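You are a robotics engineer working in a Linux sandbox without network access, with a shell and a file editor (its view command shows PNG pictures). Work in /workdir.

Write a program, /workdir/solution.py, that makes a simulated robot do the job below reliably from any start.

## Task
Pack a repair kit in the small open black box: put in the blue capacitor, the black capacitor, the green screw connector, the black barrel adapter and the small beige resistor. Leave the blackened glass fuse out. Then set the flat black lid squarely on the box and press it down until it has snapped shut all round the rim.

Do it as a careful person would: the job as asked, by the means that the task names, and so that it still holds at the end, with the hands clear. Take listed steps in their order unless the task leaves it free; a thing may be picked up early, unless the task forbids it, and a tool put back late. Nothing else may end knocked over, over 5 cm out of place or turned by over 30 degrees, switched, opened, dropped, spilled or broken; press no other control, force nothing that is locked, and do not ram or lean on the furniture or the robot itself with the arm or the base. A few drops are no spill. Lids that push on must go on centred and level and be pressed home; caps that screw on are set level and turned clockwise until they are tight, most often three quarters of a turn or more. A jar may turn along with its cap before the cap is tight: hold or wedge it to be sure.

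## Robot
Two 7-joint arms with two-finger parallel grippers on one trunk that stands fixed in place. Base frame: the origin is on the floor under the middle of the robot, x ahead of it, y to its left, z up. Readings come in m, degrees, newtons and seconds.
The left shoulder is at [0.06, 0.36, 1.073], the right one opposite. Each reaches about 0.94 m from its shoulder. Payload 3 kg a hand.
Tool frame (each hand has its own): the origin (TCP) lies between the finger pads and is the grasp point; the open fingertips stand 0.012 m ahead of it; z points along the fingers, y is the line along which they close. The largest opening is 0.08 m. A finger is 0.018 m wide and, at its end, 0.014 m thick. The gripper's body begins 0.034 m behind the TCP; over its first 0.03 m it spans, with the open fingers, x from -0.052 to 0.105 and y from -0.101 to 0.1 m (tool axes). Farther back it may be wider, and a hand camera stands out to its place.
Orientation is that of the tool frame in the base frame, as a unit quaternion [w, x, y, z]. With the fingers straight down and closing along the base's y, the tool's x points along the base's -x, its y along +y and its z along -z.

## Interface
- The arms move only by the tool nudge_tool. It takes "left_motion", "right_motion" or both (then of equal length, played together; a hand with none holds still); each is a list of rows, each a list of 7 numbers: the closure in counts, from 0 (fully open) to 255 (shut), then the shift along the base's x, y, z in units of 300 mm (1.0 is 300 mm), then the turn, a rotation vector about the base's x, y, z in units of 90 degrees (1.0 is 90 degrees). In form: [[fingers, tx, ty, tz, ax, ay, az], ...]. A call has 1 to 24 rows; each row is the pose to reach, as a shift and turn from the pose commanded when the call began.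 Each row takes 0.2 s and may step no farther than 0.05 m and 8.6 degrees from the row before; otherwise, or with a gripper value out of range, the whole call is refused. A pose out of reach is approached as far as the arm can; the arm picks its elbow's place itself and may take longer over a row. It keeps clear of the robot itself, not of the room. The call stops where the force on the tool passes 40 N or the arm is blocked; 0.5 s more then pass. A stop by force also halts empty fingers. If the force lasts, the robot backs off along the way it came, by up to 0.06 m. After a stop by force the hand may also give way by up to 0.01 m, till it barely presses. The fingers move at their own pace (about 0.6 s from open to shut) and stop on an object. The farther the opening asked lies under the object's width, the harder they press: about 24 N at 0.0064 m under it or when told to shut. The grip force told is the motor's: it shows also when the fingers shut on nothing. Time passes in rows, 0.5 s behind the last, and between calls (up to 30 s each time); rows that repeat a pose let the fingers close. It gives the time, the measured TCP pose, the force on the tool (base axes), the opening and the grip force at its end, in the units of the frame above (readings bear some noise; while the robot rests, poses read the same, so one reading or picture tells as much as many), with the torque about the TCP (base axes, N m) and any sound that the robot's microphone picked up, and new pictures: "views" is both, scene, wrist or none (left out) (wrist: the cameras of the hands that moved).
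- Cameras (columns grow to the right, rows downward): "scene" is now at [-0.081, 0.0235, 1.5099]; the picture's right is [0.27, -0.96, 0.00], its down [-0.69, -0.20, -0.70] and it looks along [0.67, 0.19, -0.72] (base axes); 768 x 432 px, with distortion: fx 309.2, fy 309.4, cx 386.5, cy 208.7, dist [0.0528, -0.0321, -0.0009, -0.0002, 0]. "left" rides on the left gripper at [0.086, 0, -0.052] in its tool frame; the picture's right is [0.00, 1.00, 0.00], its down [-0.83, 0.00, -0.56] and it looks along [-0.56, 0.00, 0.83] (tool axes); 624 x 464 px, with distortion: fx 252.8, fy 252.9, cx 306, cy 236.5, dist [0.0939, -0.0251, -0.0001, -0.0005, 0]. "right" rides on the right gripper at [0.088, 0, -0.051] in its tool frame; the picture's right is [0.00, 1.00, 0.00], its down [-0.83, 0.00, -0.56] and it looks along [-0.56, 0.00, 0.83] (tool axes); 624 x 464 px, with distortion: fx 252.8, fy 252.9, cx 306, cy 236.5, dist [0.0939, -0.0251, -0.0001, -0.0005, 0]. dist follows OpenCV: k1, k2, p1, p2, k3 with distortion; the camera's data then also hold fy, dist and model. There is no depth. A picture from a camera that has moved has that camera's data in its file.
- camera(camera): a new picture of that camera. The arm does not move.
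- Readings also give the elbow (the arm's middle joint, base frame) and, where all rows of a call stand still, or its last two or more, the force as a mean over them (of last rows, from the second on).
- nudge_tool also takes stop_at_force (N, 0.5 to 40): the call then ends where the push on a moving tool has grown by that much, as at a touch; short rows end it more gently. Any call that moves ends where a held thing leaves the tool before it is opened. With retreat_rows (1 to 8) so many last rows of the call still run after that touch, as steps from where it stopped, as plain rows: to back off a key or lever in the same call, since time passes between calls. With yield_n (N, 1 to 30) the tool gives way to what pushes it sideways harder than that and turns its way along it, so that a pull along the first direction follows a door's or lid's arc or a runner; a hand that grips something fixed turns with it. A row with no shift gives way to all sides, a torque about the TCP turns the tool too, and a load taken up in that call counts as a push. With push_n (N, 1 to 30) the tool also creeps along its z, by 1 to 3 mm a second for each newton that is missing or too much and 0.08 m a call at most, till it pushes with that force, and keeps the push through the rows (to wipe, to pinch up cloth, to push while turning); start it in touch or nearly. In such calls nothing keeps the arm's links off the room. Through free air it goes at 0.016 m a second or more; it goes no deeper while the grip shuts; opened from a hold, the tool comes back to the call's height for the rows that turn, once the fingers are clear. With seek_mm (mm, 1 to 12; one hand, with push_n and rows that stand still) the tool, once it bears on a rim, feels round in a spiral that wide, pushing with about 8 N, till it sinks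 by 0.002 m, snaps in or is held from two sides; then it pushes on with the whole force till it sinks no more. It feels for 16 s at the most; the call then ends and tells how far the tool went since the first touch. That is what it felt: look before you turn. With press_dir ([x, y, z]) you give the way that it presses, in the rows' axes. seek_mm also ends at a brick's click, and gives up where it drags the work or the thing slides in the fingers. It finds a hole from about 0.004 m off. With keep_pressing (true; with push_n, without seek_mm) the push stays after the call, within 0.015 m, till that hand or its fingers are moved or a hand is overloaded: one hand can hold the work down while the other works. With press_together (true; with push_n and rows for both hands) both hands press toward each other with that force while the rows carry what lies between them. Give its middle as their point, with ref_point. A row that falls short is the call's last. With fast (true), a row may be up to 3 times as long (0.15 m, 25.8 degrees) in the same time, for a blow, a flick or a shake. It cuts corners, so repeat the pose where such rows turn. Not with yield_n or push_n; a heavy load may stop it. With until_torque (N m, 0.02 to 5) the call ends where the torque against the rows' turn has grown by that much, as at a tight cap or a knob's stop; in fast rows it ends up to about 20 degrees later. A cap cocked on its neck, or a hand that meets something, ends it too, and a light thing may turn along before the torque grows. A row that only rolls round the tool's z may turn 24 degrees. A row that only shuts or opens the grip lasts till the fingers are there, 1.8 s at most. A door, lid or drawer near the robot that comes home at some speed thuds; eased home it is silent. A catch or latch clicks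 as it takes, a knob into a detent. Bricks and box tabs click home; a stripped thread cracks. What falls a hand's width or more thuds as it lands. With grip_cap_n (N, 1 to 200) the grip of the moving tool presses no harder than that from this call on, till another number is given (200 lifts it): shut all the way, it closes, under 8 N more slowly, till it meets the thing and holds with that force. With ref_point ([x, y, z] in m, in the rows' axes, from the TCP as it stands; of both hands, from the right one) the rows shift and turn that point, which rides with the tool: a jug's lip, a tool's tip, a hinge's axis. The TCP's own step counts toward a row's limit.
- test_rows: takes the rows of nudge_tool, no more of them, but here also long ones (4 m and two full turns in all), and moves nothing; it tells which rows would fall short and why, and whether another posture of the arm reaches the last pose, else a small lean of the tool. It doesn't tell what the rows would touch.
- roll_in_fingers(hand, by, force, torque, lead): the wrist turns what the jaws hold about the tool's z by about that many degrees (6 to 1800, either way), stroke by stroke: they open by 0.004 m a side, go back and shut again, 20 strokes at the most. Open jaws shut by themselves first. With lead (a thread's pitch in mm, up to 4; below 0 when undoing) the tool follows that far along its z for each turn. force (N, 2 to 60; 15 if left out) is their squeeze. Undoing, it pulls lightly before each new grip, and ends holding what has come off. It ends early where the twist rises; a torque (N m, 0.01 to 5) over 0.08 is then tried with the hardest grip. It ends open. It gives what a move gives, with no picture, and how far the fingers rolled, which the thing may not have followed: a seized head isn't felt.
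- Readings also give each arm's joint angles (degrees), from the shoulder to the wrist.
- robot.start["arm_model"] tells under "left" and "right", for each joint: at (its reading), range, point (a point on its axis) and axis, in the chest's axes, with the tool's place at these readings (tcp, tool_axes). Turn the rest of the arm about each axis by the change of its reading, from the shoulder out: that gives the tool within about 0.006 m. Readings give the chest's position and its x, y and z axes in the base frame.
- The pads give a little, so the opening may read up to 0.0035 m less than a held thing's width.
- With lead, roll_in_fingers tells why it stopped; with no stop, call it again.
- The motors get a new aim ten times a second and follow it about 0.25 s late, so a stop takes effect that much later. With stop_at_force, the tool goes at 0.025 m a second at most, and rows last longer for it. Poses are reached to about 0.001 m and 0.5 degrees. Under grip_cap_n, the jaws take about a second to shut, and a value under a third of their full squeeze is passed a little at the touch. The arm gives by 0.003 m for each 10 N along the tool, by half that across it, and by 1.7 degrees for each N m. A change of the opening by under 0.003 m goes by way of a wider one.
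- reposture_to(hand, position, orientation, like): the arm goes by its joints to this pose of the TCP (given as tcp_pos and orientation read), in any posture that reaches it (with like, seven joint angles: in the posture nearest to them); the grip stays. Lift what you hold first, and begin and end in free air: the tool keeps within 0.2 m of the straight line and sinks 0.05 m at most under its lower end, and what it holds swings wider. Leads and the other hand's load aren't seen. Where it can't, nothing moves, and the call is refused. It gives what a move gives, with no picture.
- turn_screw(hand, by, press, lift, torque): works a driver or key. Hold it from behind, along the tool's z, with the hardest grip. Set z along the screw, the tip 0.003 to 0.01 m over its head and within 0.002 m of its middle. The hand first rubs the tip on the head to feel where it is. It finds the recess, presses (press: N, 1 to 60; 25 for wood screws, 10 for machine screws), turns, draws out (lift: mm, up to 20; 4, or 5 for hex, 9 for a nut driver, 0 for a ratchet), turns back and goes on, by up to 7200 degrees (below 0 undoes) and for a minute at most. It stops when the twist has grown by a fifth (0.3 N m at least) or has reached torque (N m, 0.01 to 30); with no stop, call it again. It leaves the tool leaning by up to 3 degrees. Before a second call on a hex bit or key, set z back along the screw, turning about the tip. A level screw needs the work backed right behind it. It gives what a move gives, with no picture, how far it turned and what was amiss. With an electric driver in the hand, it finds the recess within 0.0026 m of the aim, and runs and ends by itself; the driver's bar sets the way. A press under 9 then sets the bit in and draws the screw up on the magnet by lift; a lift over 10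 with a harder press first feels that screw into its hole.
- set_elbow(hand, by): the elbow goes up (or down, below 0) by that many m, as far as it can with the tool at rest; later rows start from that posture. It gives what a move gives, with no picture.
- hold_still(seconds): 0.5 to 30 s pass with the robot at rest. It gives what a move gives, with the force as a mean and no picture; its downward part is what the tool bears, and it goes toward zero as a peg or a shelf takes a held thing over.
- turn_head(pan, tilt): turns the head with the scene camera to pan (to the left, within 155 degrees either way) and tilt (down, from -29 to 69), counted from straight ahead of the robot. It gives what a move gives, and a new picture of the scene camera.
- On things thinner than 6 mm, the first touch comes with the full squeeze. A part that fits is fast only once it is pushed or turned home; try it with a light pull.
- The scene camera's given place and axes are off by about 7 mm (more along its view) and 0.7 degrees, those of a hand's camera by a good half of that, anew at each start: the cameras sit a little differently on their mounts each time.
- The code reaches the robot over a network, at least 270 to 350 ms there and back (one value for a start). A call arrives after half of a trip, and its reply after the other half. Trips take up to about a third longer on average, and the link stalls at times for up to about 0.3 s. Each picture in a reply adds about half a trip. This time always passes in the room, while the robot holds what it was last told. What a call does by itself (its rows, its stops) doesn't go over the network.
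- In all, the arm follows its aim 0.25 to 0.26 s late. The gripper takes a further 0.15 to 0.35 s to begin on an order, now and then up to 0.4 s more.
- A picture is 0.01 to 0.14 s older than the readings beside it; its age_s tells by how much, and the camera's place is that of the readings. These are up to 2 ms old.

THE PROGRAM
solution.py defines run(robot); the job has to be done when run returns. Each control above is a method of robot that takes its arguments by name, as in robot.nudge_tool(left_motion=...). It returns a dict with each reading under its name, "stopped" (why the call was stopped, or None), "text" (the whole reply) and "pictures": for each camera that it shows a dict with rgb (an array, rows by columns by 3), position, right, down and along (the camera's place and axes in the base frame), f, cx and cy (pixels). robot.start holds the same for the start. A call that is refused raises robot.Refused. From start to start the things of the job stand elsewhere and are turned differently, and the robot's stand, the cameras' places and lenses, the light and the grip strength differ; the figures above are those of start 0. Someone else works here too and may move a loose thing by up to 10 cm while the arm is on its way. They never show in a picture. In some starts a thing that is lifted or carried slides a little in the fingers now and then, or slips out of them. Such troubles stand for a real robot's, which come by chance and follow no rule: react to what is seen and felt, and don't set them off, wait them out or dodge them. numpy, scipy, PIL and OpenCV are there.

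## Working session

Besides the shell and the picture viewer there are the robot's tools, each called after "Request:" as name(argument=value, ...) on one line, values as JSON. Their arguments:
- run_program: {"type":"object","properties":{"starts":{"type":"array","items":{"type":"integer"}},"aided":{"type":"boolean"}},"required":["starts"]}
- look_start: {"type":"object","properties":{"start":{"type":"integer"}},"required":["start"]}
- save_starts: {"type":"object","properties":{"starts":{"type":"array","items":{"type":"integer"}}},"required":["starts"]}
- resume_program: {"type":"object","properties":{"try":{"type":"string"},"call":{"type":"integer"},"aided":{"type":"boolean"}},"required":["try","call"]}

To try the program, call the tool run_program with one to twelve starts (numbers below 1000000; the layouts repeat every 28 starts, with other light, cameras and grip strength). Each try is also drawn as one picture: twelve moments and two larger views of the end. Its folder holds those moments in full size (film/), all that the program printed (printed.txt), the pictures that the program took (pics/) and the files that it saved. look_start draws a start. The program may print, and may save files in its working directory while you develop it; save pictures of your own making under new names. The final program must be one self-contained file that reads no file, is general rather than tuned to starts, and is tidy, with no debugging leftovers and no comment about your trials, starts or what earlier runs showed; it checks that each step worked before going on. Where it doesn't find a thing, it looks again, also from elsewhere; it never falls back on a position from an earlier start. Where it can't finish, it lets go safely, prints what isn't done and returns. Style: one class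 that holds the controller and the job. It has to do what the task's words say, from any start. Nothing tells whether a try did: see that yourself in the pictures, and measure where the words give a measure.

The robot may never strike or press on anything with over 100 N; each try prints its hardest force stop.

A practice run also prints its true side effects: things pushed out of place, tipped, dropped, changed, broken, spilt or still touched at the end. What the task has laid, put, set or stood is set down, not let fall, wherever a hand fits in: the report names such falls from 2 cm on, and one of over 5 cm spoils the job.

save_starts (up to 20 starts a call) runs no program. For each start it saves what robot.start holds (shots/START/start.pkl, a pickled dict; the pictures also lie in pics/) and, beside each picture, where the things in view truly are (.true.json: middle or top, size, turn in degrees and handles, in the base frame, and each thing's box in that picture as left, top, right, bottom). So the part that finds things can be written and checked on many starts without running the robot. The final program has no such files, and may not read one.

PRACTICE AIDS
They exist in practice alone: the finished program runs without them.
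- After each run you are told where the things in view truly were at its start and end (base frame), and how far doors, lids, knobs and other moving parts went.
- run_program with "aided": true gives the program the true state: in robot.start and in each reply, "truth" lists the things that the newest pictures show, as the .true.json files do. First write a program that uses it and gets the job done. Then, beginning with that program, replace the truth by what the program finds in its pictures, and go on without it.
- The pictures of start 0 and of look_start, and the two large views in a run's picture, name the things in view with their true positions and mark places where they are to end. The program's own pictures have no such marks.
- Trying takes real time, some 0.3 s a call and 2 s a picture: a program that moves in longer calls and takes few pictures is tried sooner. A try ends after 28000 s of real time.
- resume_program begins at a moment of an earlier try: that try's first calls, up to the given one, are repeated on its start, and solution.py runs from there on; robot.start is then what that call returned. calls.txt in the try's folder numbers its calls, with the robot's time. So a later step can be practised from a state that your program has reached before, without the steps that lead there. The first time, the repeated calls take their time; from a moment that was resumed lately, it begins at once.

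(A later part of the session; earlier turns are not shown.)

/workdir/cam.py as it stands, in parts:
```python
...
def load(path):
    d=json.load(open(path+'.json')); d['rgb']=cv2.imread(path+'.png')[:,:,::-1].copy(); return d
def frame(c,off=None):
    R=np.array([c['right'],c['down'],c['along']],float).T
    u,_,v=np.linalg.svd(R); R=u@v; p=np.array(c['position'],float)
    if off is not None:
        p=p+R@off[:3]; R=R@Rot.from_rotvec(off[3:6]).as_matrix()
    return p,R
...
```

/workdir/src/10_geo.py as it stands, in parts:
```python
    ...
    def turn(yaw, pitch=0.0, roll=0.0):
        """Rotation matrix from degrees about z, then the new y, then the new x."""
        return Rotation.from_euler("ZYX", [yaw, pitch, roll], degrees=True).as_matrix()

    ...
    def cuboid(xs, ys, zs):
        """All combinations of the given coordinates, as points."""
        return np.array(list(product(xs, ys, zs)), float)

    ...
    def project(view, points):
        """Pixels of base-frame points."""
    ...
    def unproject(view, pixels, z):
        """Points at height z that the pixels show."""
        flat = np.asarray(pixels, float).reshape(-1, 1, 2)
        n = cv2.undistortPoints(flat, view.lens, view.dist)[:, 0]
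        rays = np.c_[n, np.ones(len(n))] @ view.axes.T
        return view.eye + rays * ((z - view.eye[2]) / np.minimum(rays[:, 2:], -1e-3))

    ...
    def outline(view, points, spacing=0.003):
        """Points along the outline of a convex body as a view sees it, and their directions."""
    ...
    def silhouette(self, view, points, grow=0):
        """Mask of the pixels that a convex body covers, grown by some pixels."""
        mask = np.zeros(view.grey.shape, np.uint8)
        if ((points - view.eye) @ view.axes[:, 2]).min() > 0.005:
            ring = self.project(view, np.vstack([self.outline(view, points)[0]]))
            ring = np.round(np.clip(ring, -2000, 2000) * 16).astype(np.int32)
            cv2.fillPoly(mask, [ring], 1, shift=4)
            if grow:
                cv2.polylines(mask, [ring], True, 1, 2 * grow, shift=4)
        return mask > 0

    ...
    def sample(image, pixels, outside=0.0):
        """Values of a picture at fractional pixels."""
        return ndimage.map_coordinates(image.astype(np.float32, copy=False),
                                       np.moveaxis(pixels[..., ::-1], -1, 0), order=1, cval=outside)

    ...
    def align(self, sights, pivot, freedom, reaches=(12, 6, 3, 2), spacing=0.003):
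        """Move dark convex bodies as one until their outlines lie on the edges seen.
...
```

View /workdir/tmp/a.png

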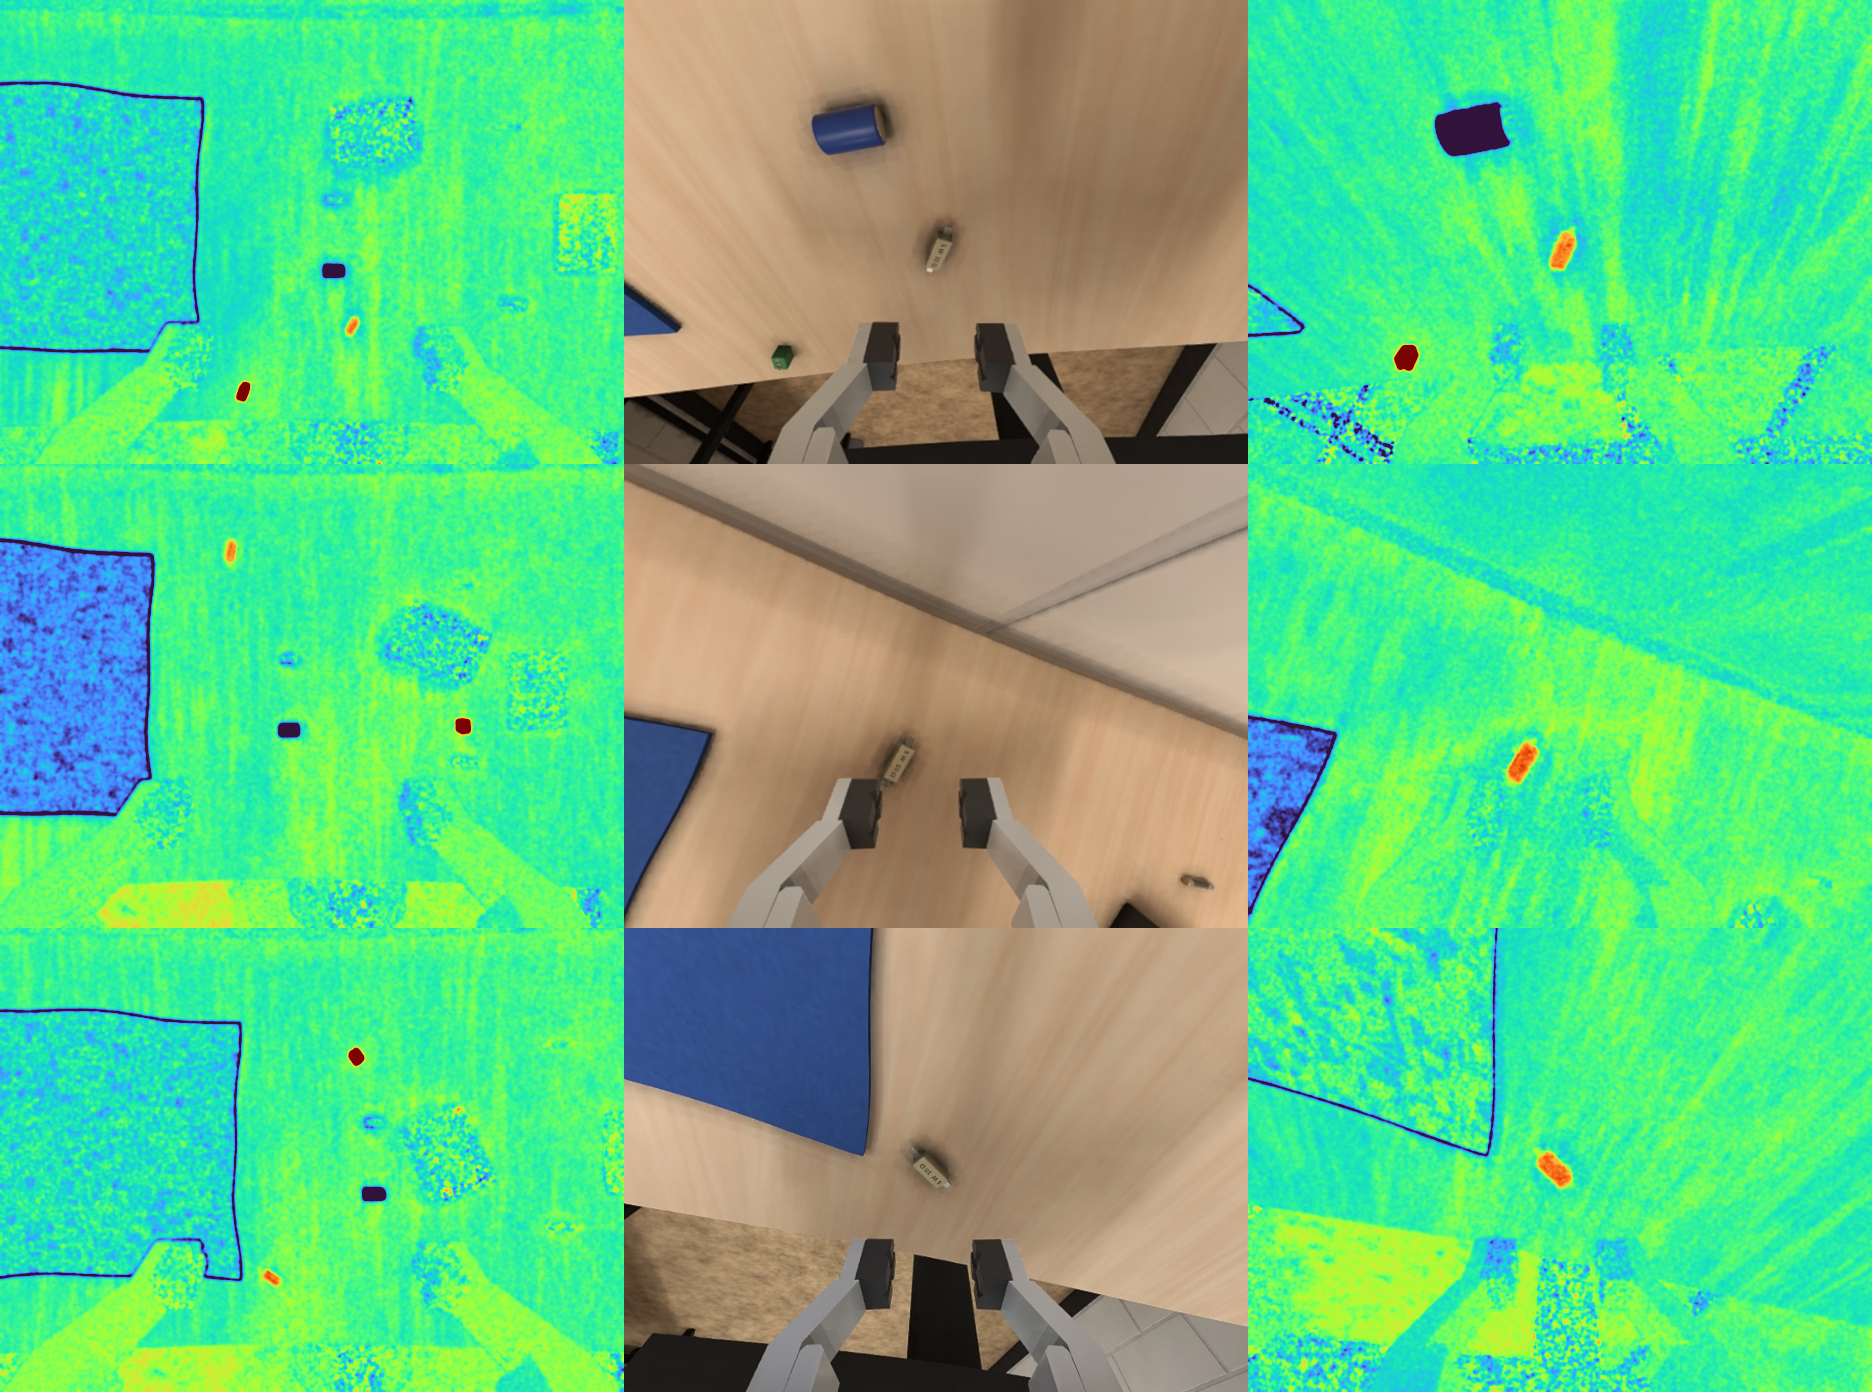

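```bash
cd /workdir && python3 -c "
import numpy as np; m=np.load('tmp/pads.npy'); print(np.round(m*1000,2).tolist()); print(np.round(m.mean(0)*1000,1).tolist())"
cat > src/00_head.py <<'E'
"""Pack the repair kit into the project box and snap the lid shut."""

from itertools import product
from types import SimpleNamespace as Record

import cv2
import numpy as np
from scipy import ndimage
from scipy.optimize import linear_sum_assignment
from scipy.spatial.transform import Rotation


class KitPacker:
    """Finds the things with the hand cameras, packs the box and closes it.

    Lengths are in metres and angles in degrees. A pose is [x, y, z, yaw, pitch, roll]; at zero
    angles the fingers point down and the camera is on the robot's side. A thing lies at
    [x, y, z, yaw], where z is its underside and its own x runs along its length.
    """

    PARTS = ("blue capacitor", "black capacitor", "screw connector", "barrel adapter", "resistor")
    # size: length, width and height of the body; span: the length that leads or a tip may take.
    SHAPES = {
        "blue capacitor": Record(colour="blue", size=(0.025, 0.016, 0.016), span=0.025, round=True),
        "black capacitor": Record(colour="black", size=(0.025, 0.016, 0.016), span=0.025, round=True),
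        "screw connector": Record(colour="green", size=(0.016, 0.010, 0.011), span=0.016, round=False),
        "barrel adapter": Record(colour="black", size=(0.024, 0.013, 0.013), span=0.046, round=True),
        "resistor": Record(colour="beige", size=(0.022, 0.009, 0.009), span=0.034, round=False),
        "fuse": Record(colour="black", size=(0.020, 0.006, 0.006), span=0.034, round=True),
        "box": Record(colour=None, size=(0.0994, 0.0674, 0.033), span=0.100, round=False),
        "lid": Record(colour=None, size=(0.0994, 0.0674, 0.0042), span=0.100, round=False),
    }
    WALL, FLOOR = 0.0025, 0.004
    KNOB = Record(x=-0.025, size=(0.018, 0.023), top=0.009)

    UP = np.array([0.0, 0.0, 1.0])
    FINGERS_DOWN = np.diag([-1.0, 1.0, -1.0])
    OPEN, TIP = 0.08, 0.012
    # Corners of a pad as its camera sees them: tool axes, y counted from the pad's face.
    PAD = np.array([[9, 9.5, 9], [9, -1.1, 8.8], [-4, 0.5, 11.5], [-9, 0.8, 10.5], [-9, 0.7, -0.6],
                    [-9, 0.5, -5.9], [-9, 8.6, -6.3], [9, 9.7, -5.6]]) / 1000
    # Tool z and the finger's thickness there.
    FINGER = ((0.012, 0.014), (0.003, 0.0152), (-0.006, 0.0165), (-0.011, 0.0185),
              (-0.016, 0.0213), (-0.025, 0.025), (-0.034, 0.029))

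E
cat > src/20_see.py <<'E'
    # ------------------------------------------------------------------ seeing

    def body(self, name, length=None):
        """Points that span a thing's body, in its own frame."""
        shape = self.SHAPES[name]
        ends, (_, width, height) = np.array([-0.5, 0.5]) * (length or shape.size[0]), shape.size
        if not shape.round:
            return self.cuboid(ends, (-width / 2, width / 2), (0, height))
        return np.array([[x, np.cos(a) * width / 2, (1 + np.sin(a)) * height / 2]
                         for x in ends for a in np.radians(range(0, 360, 30))])

    def placed(self, points, place):
        """Points of a thing's own frame in the base frame."""
        return points @ self.turn(place[3]).T + place[:3]

    def fingers(self, opening):
        """Points all through each of the two fingers, in the tool frame."""
        one = np.vstack([self.cuboid(np.linspace(-0.009, 0.009, 4),
                                     opening / 2 + np.linspace(0, thickness, 4), [z])
                         for z, thickness in self.FINGER])
        return np.array([one, one * [1, -1, 1]])

    def make_view(self, hand, picture):
        """A hand camera's picture with its corrected place and its colours sorted."""
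        arm = self.arms[hand]
        tool = self.camera_axes(picture) @ arm.given_axes.T
        tcp = picture["position"] - tool @ arm.given_eye
        colours = cv2.GaussianBlur(picture["rgb"].astype(np.float32), (0, 0), 0.7)
        view = Record(tool=tool, tcp=tcp, eye=tcp + tool @ arm.eye, axes=tool @ arm.axes,
                      dist=np.array(picture["dist"]), grey=colours.mean(2),
                      lens=np.array([[picture["f"], 0, picture["cx"]],
                                     [0, picture["fy"], picture["cy"]], [0, 0, 1]]))
        view.hidden = np.ones(view.grey.shape, bool)
        view.hidden[2:int(picture["cy"] + 0.77 * picture["fy"]), 2:-2] = False
        for finger in self.fingers(arm.width - 0.002):
            view.hidden |= self.silhouette(view, finger * [1.2, 1, 1] @ tool.T + tcp, 4)
        self.sort_colours(view, colours)
        return view

    @staticmethod
    def camera_axes(picture):
        """A picture's right, down and viewing direction as a rotation matrix."""
        axes = np.array([picture["right"], picture["down"], picture["along"]]).T
        return Rotation.from_matrix(axes).as_matrix()

    @staticmethod
    def sort_colours(view, colours):
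        """Mark the wood, and the colours of the things as they differ from the wood."""
        logs = np.log(cv2.GaussianBlur(colours, (0, 0), 0.7) + 8)
        slopes = np.diff(logs, axis=2)
        warm = (slopes.max(2) < -0.04) & ~view.hidden
        if warm.mean() < 0.02:
            raise RuntimeError("the table is not in view")
        view.bright = np.percentile(view.grey[warm], 70)
        warm &= view.grey > 0.55 * view.bright
        usual = np.median(slopes[warm], axis=0)
        tint = slopes[..., 0] - slopes[..., 1] * usual[0] / usual[1]
        view.wood = warm & (np.abs(slopes.sum(2) / usual.sum() - 1) < 0.5) & (np.abs(tint) < 0.05)
        weight = view.wood + np.float32(1e-3)
        light = (cv2.blur(weight * np.where(view.wood, view.grey, view.bright), (61, 61))
                 / cv2.blur(weight, (61, 61)))
        red, green, blue = np.moveaxis(colours, 2, 0) / light
        masks = {"blue": (blue - red > 0.05) & (blue > 1.25 * green),
                 "green": (green - red > 0.02) & (tint > 0.15)}
        plain = ~ndimage.binary_dilation(masks["blue"] | masks["green"], iterations=3)
        masks["beige"] = (tint > 0.055) & (green > 0.35) & plain
        plain &= ~ndimage.binary_dilation(ndimage.binary_opening(masks["beige"]), iterations=3)
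        view.dark = view.grey < 0.45 * light
        view.masks = dict(masks, black=view.dark & plain)

    def calibrate(self, hand, views):
        """Correct a camera's mount from where it sees the open pads; tell whether that worked."""
        view = Record(**vars(views[-1]))
        view.grey = np.max([v.grey for v in views], axis=0)
        view.hidden = np.zeros_like(view.hidden)
        arm = self.arms[hand]
        pad = self.PAD + [0, arm.width / 2, 0]
        pads = [(view, pad * [1, side, 1] @ view.tool.T + view.tcp) for side in (1, -1)]
        turn, shift, hits = self.align(pads, view.eye, [0.005] * 3 + [0.004] * 3,
                                       (24, 16, 10, 6, 3, 2, 2), 0.0005)
        if hits.mean() < 0.75:
            return False
        arm.eye = (view.eye - shift @ turn - view.tcp) @ view.tool
        arm.axes = view.tool.T @ turn.T @ view.axes
        return True

    def estimate_table(self, views):
        """The height at which two views of the table agree best."""
        middle = np.mean([v.eye + 0.45 * v.axes[:, 2] for v in views], axis=0)
        span = np.arange(-0.2, 0.2, 0.004)
        grid = self.cuboid(middle[0] + span, middle[1] + span, [0])
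        logs = [np.log(v.grey + 20) for v in views]
        details = [np.where(v.hidden, 0, cv2.GaussianBlur(log, (0, 0), 2.5) - cv2.blur(log, (31, 31)))
                   for v, log in zip(views, logs)]
        heights = min(v.tcp[2] for v in views) - np.arange(0.08, 0.45, 0.003)

        def agreement(z):
            a, b = (self.sample(d, self.project(v, grid + z * self.UP)) for v, d in zip(views, details))
            return a @ b / (np.linalg.norm(a) * np.linalg.norm(b) + 1e-6)

        return max(heights, key=agreement)

    def fit_slab(self, view, name, place, reaches=(16, 8, 4, 2), loose=0.01):
        """Fit the box or the lid to the edges near a place: the place, and the share that fits."""
        corners = self.placed(self.body(name), place)
        top = place[:3] + self.SHAPES[name].size[2] * self.UP
        turn, shift, hits = self.align([(view, corners)], top,
                                       [loose, loose, 0.0003, 0, 0, 10 * loose], reaches)
        fitted = place + [*shift[:2], 0, np.degrees(np.arctan2(turn[1, 0], turn[0, 0]))]
        return fitted, hits.sum() / max(len(hits), 0.6 * len(self.outline(view, corners)[0]))

    def find_slab(self, view, name, base):
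        """The best match for the box or the lid with its underside at a height: place and share."""
        length, width, height = self.SHAPES[name].size
        cell = 0.003
        span = np.arange(-1.3, 1.3, cell / (view.eye[2] - base)) * (view.eye[2] - base)
        grid = self.cuboid(view.eye[0] + span, view.eye[1] + span, [base + 0.8 * height])
        signs = np.where(view.hidden, 0, view.masks["black"] * 2.0 - 1)
        plan = self.sample(signs, self.project(view, grid)).reshape(len(span), -1)
        patch = self.cuboid(*[np.arange(-24, 25) * cell] * 2, [0])
        yaws, scores = np.arange(0, 180, 6), []
        for yaw in yaws:
            beyond = (np.abs(patch @ self.turn(yaw))[:, :2] - [length / 2, width / 2]).max(1)
            kernel = np.select([beyond < 0, beyond < 0.009], [1.0, -1.0]).reshape(49, 49)
            scores.append(cv2.filter2D(plan, -1, kernel / np.abs(kernel).sum(),
                                       borderType=cv2.BORDER_CONSTANT).ravel())
        best, turned = np.max(scores, 0), yaws[np.argmax(scores, 0)]
        fits = [(None, 0.0)]
        for _ in range(3):
            k = best.argmax()
            if best[k] > 0.4:
                fits.append(self.fit_slab(view, name, np.r_[grid[k, :2], base, turned[k]]))
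            best[np.linalg.norm(grid - grid[k], axis=1) < 0.06] = 0
        return max(fits, key=lambda fit: fit[1])

    def fit_part(self, view, name, contour):
        """The place where a small thing would show this contour, and the misfit of its size."""
        level = self.table + self.SHAPES[name].size[2] / 2
        angles, yaws = np.radians(np.arange(0, 180, 10)), np.arange(0, 180, 2.0)
        ways = np.array([np.cos(angles), np.sin(angles)])
        seen = self.unproject(view, contour, level)[:, :2] @ ways
        middle = 2 * (ways @ (seen.max(0) + seen.min(0)) / 2) / len(angles)
        bodies = self.body(name) @ self.turn(yaws).transpose(0, 2, 1) + [*middle, self.table]
        rays = bodies - view.eye
        shown = (view.eye + rays * (level - view.eye[2]) / rays[..., 2:])[..., :2] @ ways
        pixel = (view.eye[2] - level) / view.lens[0, 0]
        misfit = np.sqrt(np.mean((np.ptp(shown, axis=1) - np.ptp(seen, axis=0) - pixel / 2) ** 2, 1))
        k = misfit.argmin()
        middle = 2 * middle - ways @ (shown[k].max(0) + shown[k].min(0)) / len(angles)
        return np.r_[middle, self.table, yaws[k]], misfit[k]

    def find_parts(self, view, covered):
        """Places of the small things that lie on the wood in plain view."""
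        found = {}
        rim = ndimage.binary_dilation(view.hidden)
        for colour, mask in view.masks.items():
            names = [name for name, shape in self.SHAPES.items() if shape.colour == colour]
            mask = ndimage.binary_opening(ndimage.binary_closing(mask) & ~covered)
            contours, _ = cv2.findContours(mask.astype(np.uint8), cv2.RETR_EXTERNAL, cv2.CHAIN_APPROX_NONE)
            fits = []
            for contour in (c[:, 0] for c in contours if 12 < len(c) < 400):
                around = contour + 1.5 * (contour - contour.mean(0))
                if not rim[contour[:, 1], contour[:, 0]].any() and self.sample(view.wood, around).mean() > 0.4:
                    fits.append([self.fit_part(view, name, contour) for name in names])
            if fits:
                limit = 0.003 if colour == "black" else 0.005
                misfits = np.minimum([[misfit for _, misfit in row] for row in fits], limit)
                found.update({names[k]: fits[row][k][0] for row, k in zip(*linear_sum_assignment(misfits))
                              if misfits[row, k] < limit})
        return found

    def scan(self, view):
        """Places of all the things that a view shows on the table."""
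        fits = {name: self.find_slab(view, name, self.table) for name in ("box", "lid")}
        found, covered = {}, np.zeros_like(view.hidden)
        for name in sorted(fits, key=lambda name: -fits[name][1]):
            place, share = fits[name]
            if share > 0.65 and all(np.linalg.norm((place - p)[:2]) > 0.06 for p in found.values()):
                found[name] = place
                covered |= self.silhouette(view, self.placed(self.body(name), place), 2)
        return dict(found, **self.find_parts(view, covered))

E
python3 - <<'E'
s=open('/workdir/src/10_geo.py').read()
s=s.replace('''        return Rotation.from_euler("ZYX", [yaw, pitch, roll], degrees=True).as_matrix()''','''        angles = np.stack(np.broadcast_arrays(yaw, pitch, roll), axis=-1)
        return Rotation.from_euler("ZYX", angles, degrees=True).as_matrix()''')
s=s.replace("ring = self.project(view, np.vstack([self.outline(view, points)[0]]))","ring = self.project(view, self.outline(view, points, 0.001)[0])")
open('/workdir/src/10_geo.py','w').write(s)
E
cat > off.py <<'E'
import glob,pickle,time,sys
exec(''.join(open(f).read() for f in sorted(glob.glob('/workdir/src/[012]*.py'))))
TN={'barrel adapter':'barrel adapter','project box':'box','project box lid':'lid','screw connector':'screw connector','small resistor':'resistor','blackened fuse':'fuse'}
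def mkp(S):
    k=KitPacker.__new__(KitPacker); k.arms={}; k.table=0.74
    for h in ('left','right'):
        p=S['pictures'][h]; q=S[h+'_orientation']; R=Rotation.from_quat([*q[1:],q[0]]).as_matrix()
        a=Record(given_axes=R.T@k.camera_axes(p),given_eye=(p['position']-S[h+'_tcp_pos'])@R,width=0.08,load=None); a.eye=a.given_eye; a.axes=a.given_axes; k.arms[h]=a
    return k
def errs(found,truth):
    o={}
    for n,p in found.items():
        c=[t for t in truth if TN.get(t['name'])==n or (t['name']=='capacitor' and 'capacitor' in n)]
        if not c: o[n]=None; continue
        t=min(c,key=lambda t:np.linalg.norm(t['centre'][:2]-p[:2])); y=t['yaw']+(90 if t['tilt']==90 else 0)
        o[n]=np.r_[(p[:2]-t['centre'][:2])*1000,(p[3]-y+90)%180-90]
    return o
E
cat > p2.py <<'E'
from off import *
hs=[]
for i in range(28):
    S=pickle.load(open(f'shots/{i}/start.pkl','rb')); k=mkp(S); t=time.time()
    hs.append(k.estimate_table([k.make_view(h,S['pictures'][h]) for h in k.arms]))
print(np.round(hs,3),time.time()-t)
ims=[]
for d in sorted(glob.glob('runs/008_*')):
    S=pickle.load(open('shots/'+d.split('start')[1]+'/start.pkl','rb')); k=mkp(S); L=pickle.load(open(d+'/log.pkl','rb'))
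    for h in k.arms:
        R=[r for r in L if r['hand']==h and r['tag'] in('high','survey')]; k.arms[h].width=R[0]['width']
        ok=k.calibrate(h,[k.make_view(h,r['pic']) for r in R])
        t=time.time(); v=k.make_view(h,R[1]['pic']); f=k.scan(v); e=errs(f,R[1]['truth'])
        print(d[-7:],h[0],ok,round(time.time()-t,2),' '.join(n[:5]+(':??' if x is None else ':%.0f,%.0f,%.0f'%tuple(x)) for n,x in sorted(e.items())))
        im=R[1]['pic']['rgb'][...,::-1].copy(); im[~v.wood]=im[~v.wood]*0.7+[0,0,60]; im[v.hidden]=im[v.hidden]*0.6+[80,0,0]
        for n,p in f.items():
            cv2.polylines(im,[np.round(k.project(v,k.outline(v,k.placed(k.body(n),p))[0])).astype(np.int32)],True,(0,255,255),1)
        ims.append(im)
cv2.imwrite('tmp/a.png',np.vstack([np.hstack(ims[i:i+3]) for i in (0,3,6)]))
E
timeout 500 python3 p2.py
```

```text
[[[9.0, 9.5, 8.99], [9.0, -1.09, 8.82], [-4.0, -1.29, 8.25], [-9.0, 0.91, 9.41], [-9.0, 0.65, -0.64], [-9.0, 0.48, -5.89], [-9.0, 8.49, -6.31], [9.0, 9.57, -5.82]], [[9.0, 9.64, 8.85], [9.0, -1.03, 8.66], [-4.0, 0.96, 11.86], [-9.0, 0.78, 10.9], [-9.0, 0.65, -0.64], [-9.0, 0.54, -5.99], [-9.0, 8.74, -6.2], [9.0, 9.9, -5.39]]]
[[9.0, 9.6, 8.9], [9.0, -1.1, 8.7], [-4.0, -0.2, 10.1], [-9.0, 0.8, 10.2], [-9.0, 0.7, -0.6], [-9.0, 0.5, -5.9], [-9.0, 8.6, -6.3], [9.0, 9.7, -5.6]]
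[0.737 0.73  0.745 0.748 0.746 0.744 0.737 0.741 0.753 0.754 0.741 0.754
 0.747 0.741 0.738 0.76  0.747 0.748 0.743 0.743 0.75  0.742 0.75  0.747
 0.75  0.733 0.739 0.743] 0.49321866035461426
_start1 l True 2.37 barre:2,4,2 blue :1,-0,0 box:2,-1,-0 lid:1,-2,-1 resis:1,-1,0 screw:-0,0,-2
_start1 r True 2.19 barre:2,3,2 box:2,0,-0 lid:1,-1,0
start11 l True 2.14 barre:130,224,2 blue :0,-1,0 box:0,-2,0 lid:0,-2,0 resis:0,-2,-2 screw:-1,-1,0
start11 r True 2.18 barre:2,3,4 box:1,0,1 lid:1,-0,-0
start13 l True 2.11 barre:2,4,0 black:2,-1,0 blue :1,-1,0 box:2,-2,0 resis:1,0,1 screw:3,-1,0
start13 r True 2.17 barre:-1,3,2 box:-1,-1,1 lid:-1,-1,0 resis:-2,1,-7 screw:-0,-0,-6
start16 l True 2.18 barre:1,3,0 box:1,-3,0 lid:1,-3,-0
start16 r True 2.25 barre:1,3,2 box:-0,-1,-0 lid:-0,-1,-0
start24 l True 2.17 barre:-2,7,2 black:-2,1,0 blue :-2,2,0 lid:-3,3,0 resis:-402,231,-66 screw:-3,3,-7
start24 r True 2.16 barre:2,7,4 lid:1,3,-0
start26 l True 2.25 barre:1,7,0 black:2,1,0 blue :2,1,0 box:2,2,-0 lid:1,-1,-1 resis:1,1,0 screw:3,0,0
start26 r True 2.48 barre:133,227,-2 lid:2,-0,-0 resis:3,1,-6 screw:3,1,-12
_start3 l True 2.16 barre:3,9,0 black:2,2,0 blue :2,3,0 lid:2,2,-1 resis:3,2,2 screw:2,3,0
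_start3 r True 2.07 barre:4,4,2 lid:3,1,-0 screw:3,4,-2
_start5 l True 2.15 barre:131,224,0 blue :0,-1,0 box:0,-1,-0 lid:1,-2,-0 resis:1,-2,-1 screw:0,-1,1
_start5 r True 2.14 barre:0,6,2 lid:-1,2,-0 resis:2,4,3
_start7 l True 2.2 barre:1,4,0 box:1,-2,0 lid:1,-1,-0 resis:2,-0,-2 screw:0,-2,-2
_start7 r True 2.13 barre:-0,5,4 box:-1,2,0 lid:-1,2,-0 screw:-1,2,2
_start8 l True 2.09 barre:3,3,2 lid:3,-3,-0 resis:3,-0,-1 screw:2,-1,11
_start8 r True 2.31 barre:130,228,-4 box:-1,0,-1 lid:0,-1,-0
```

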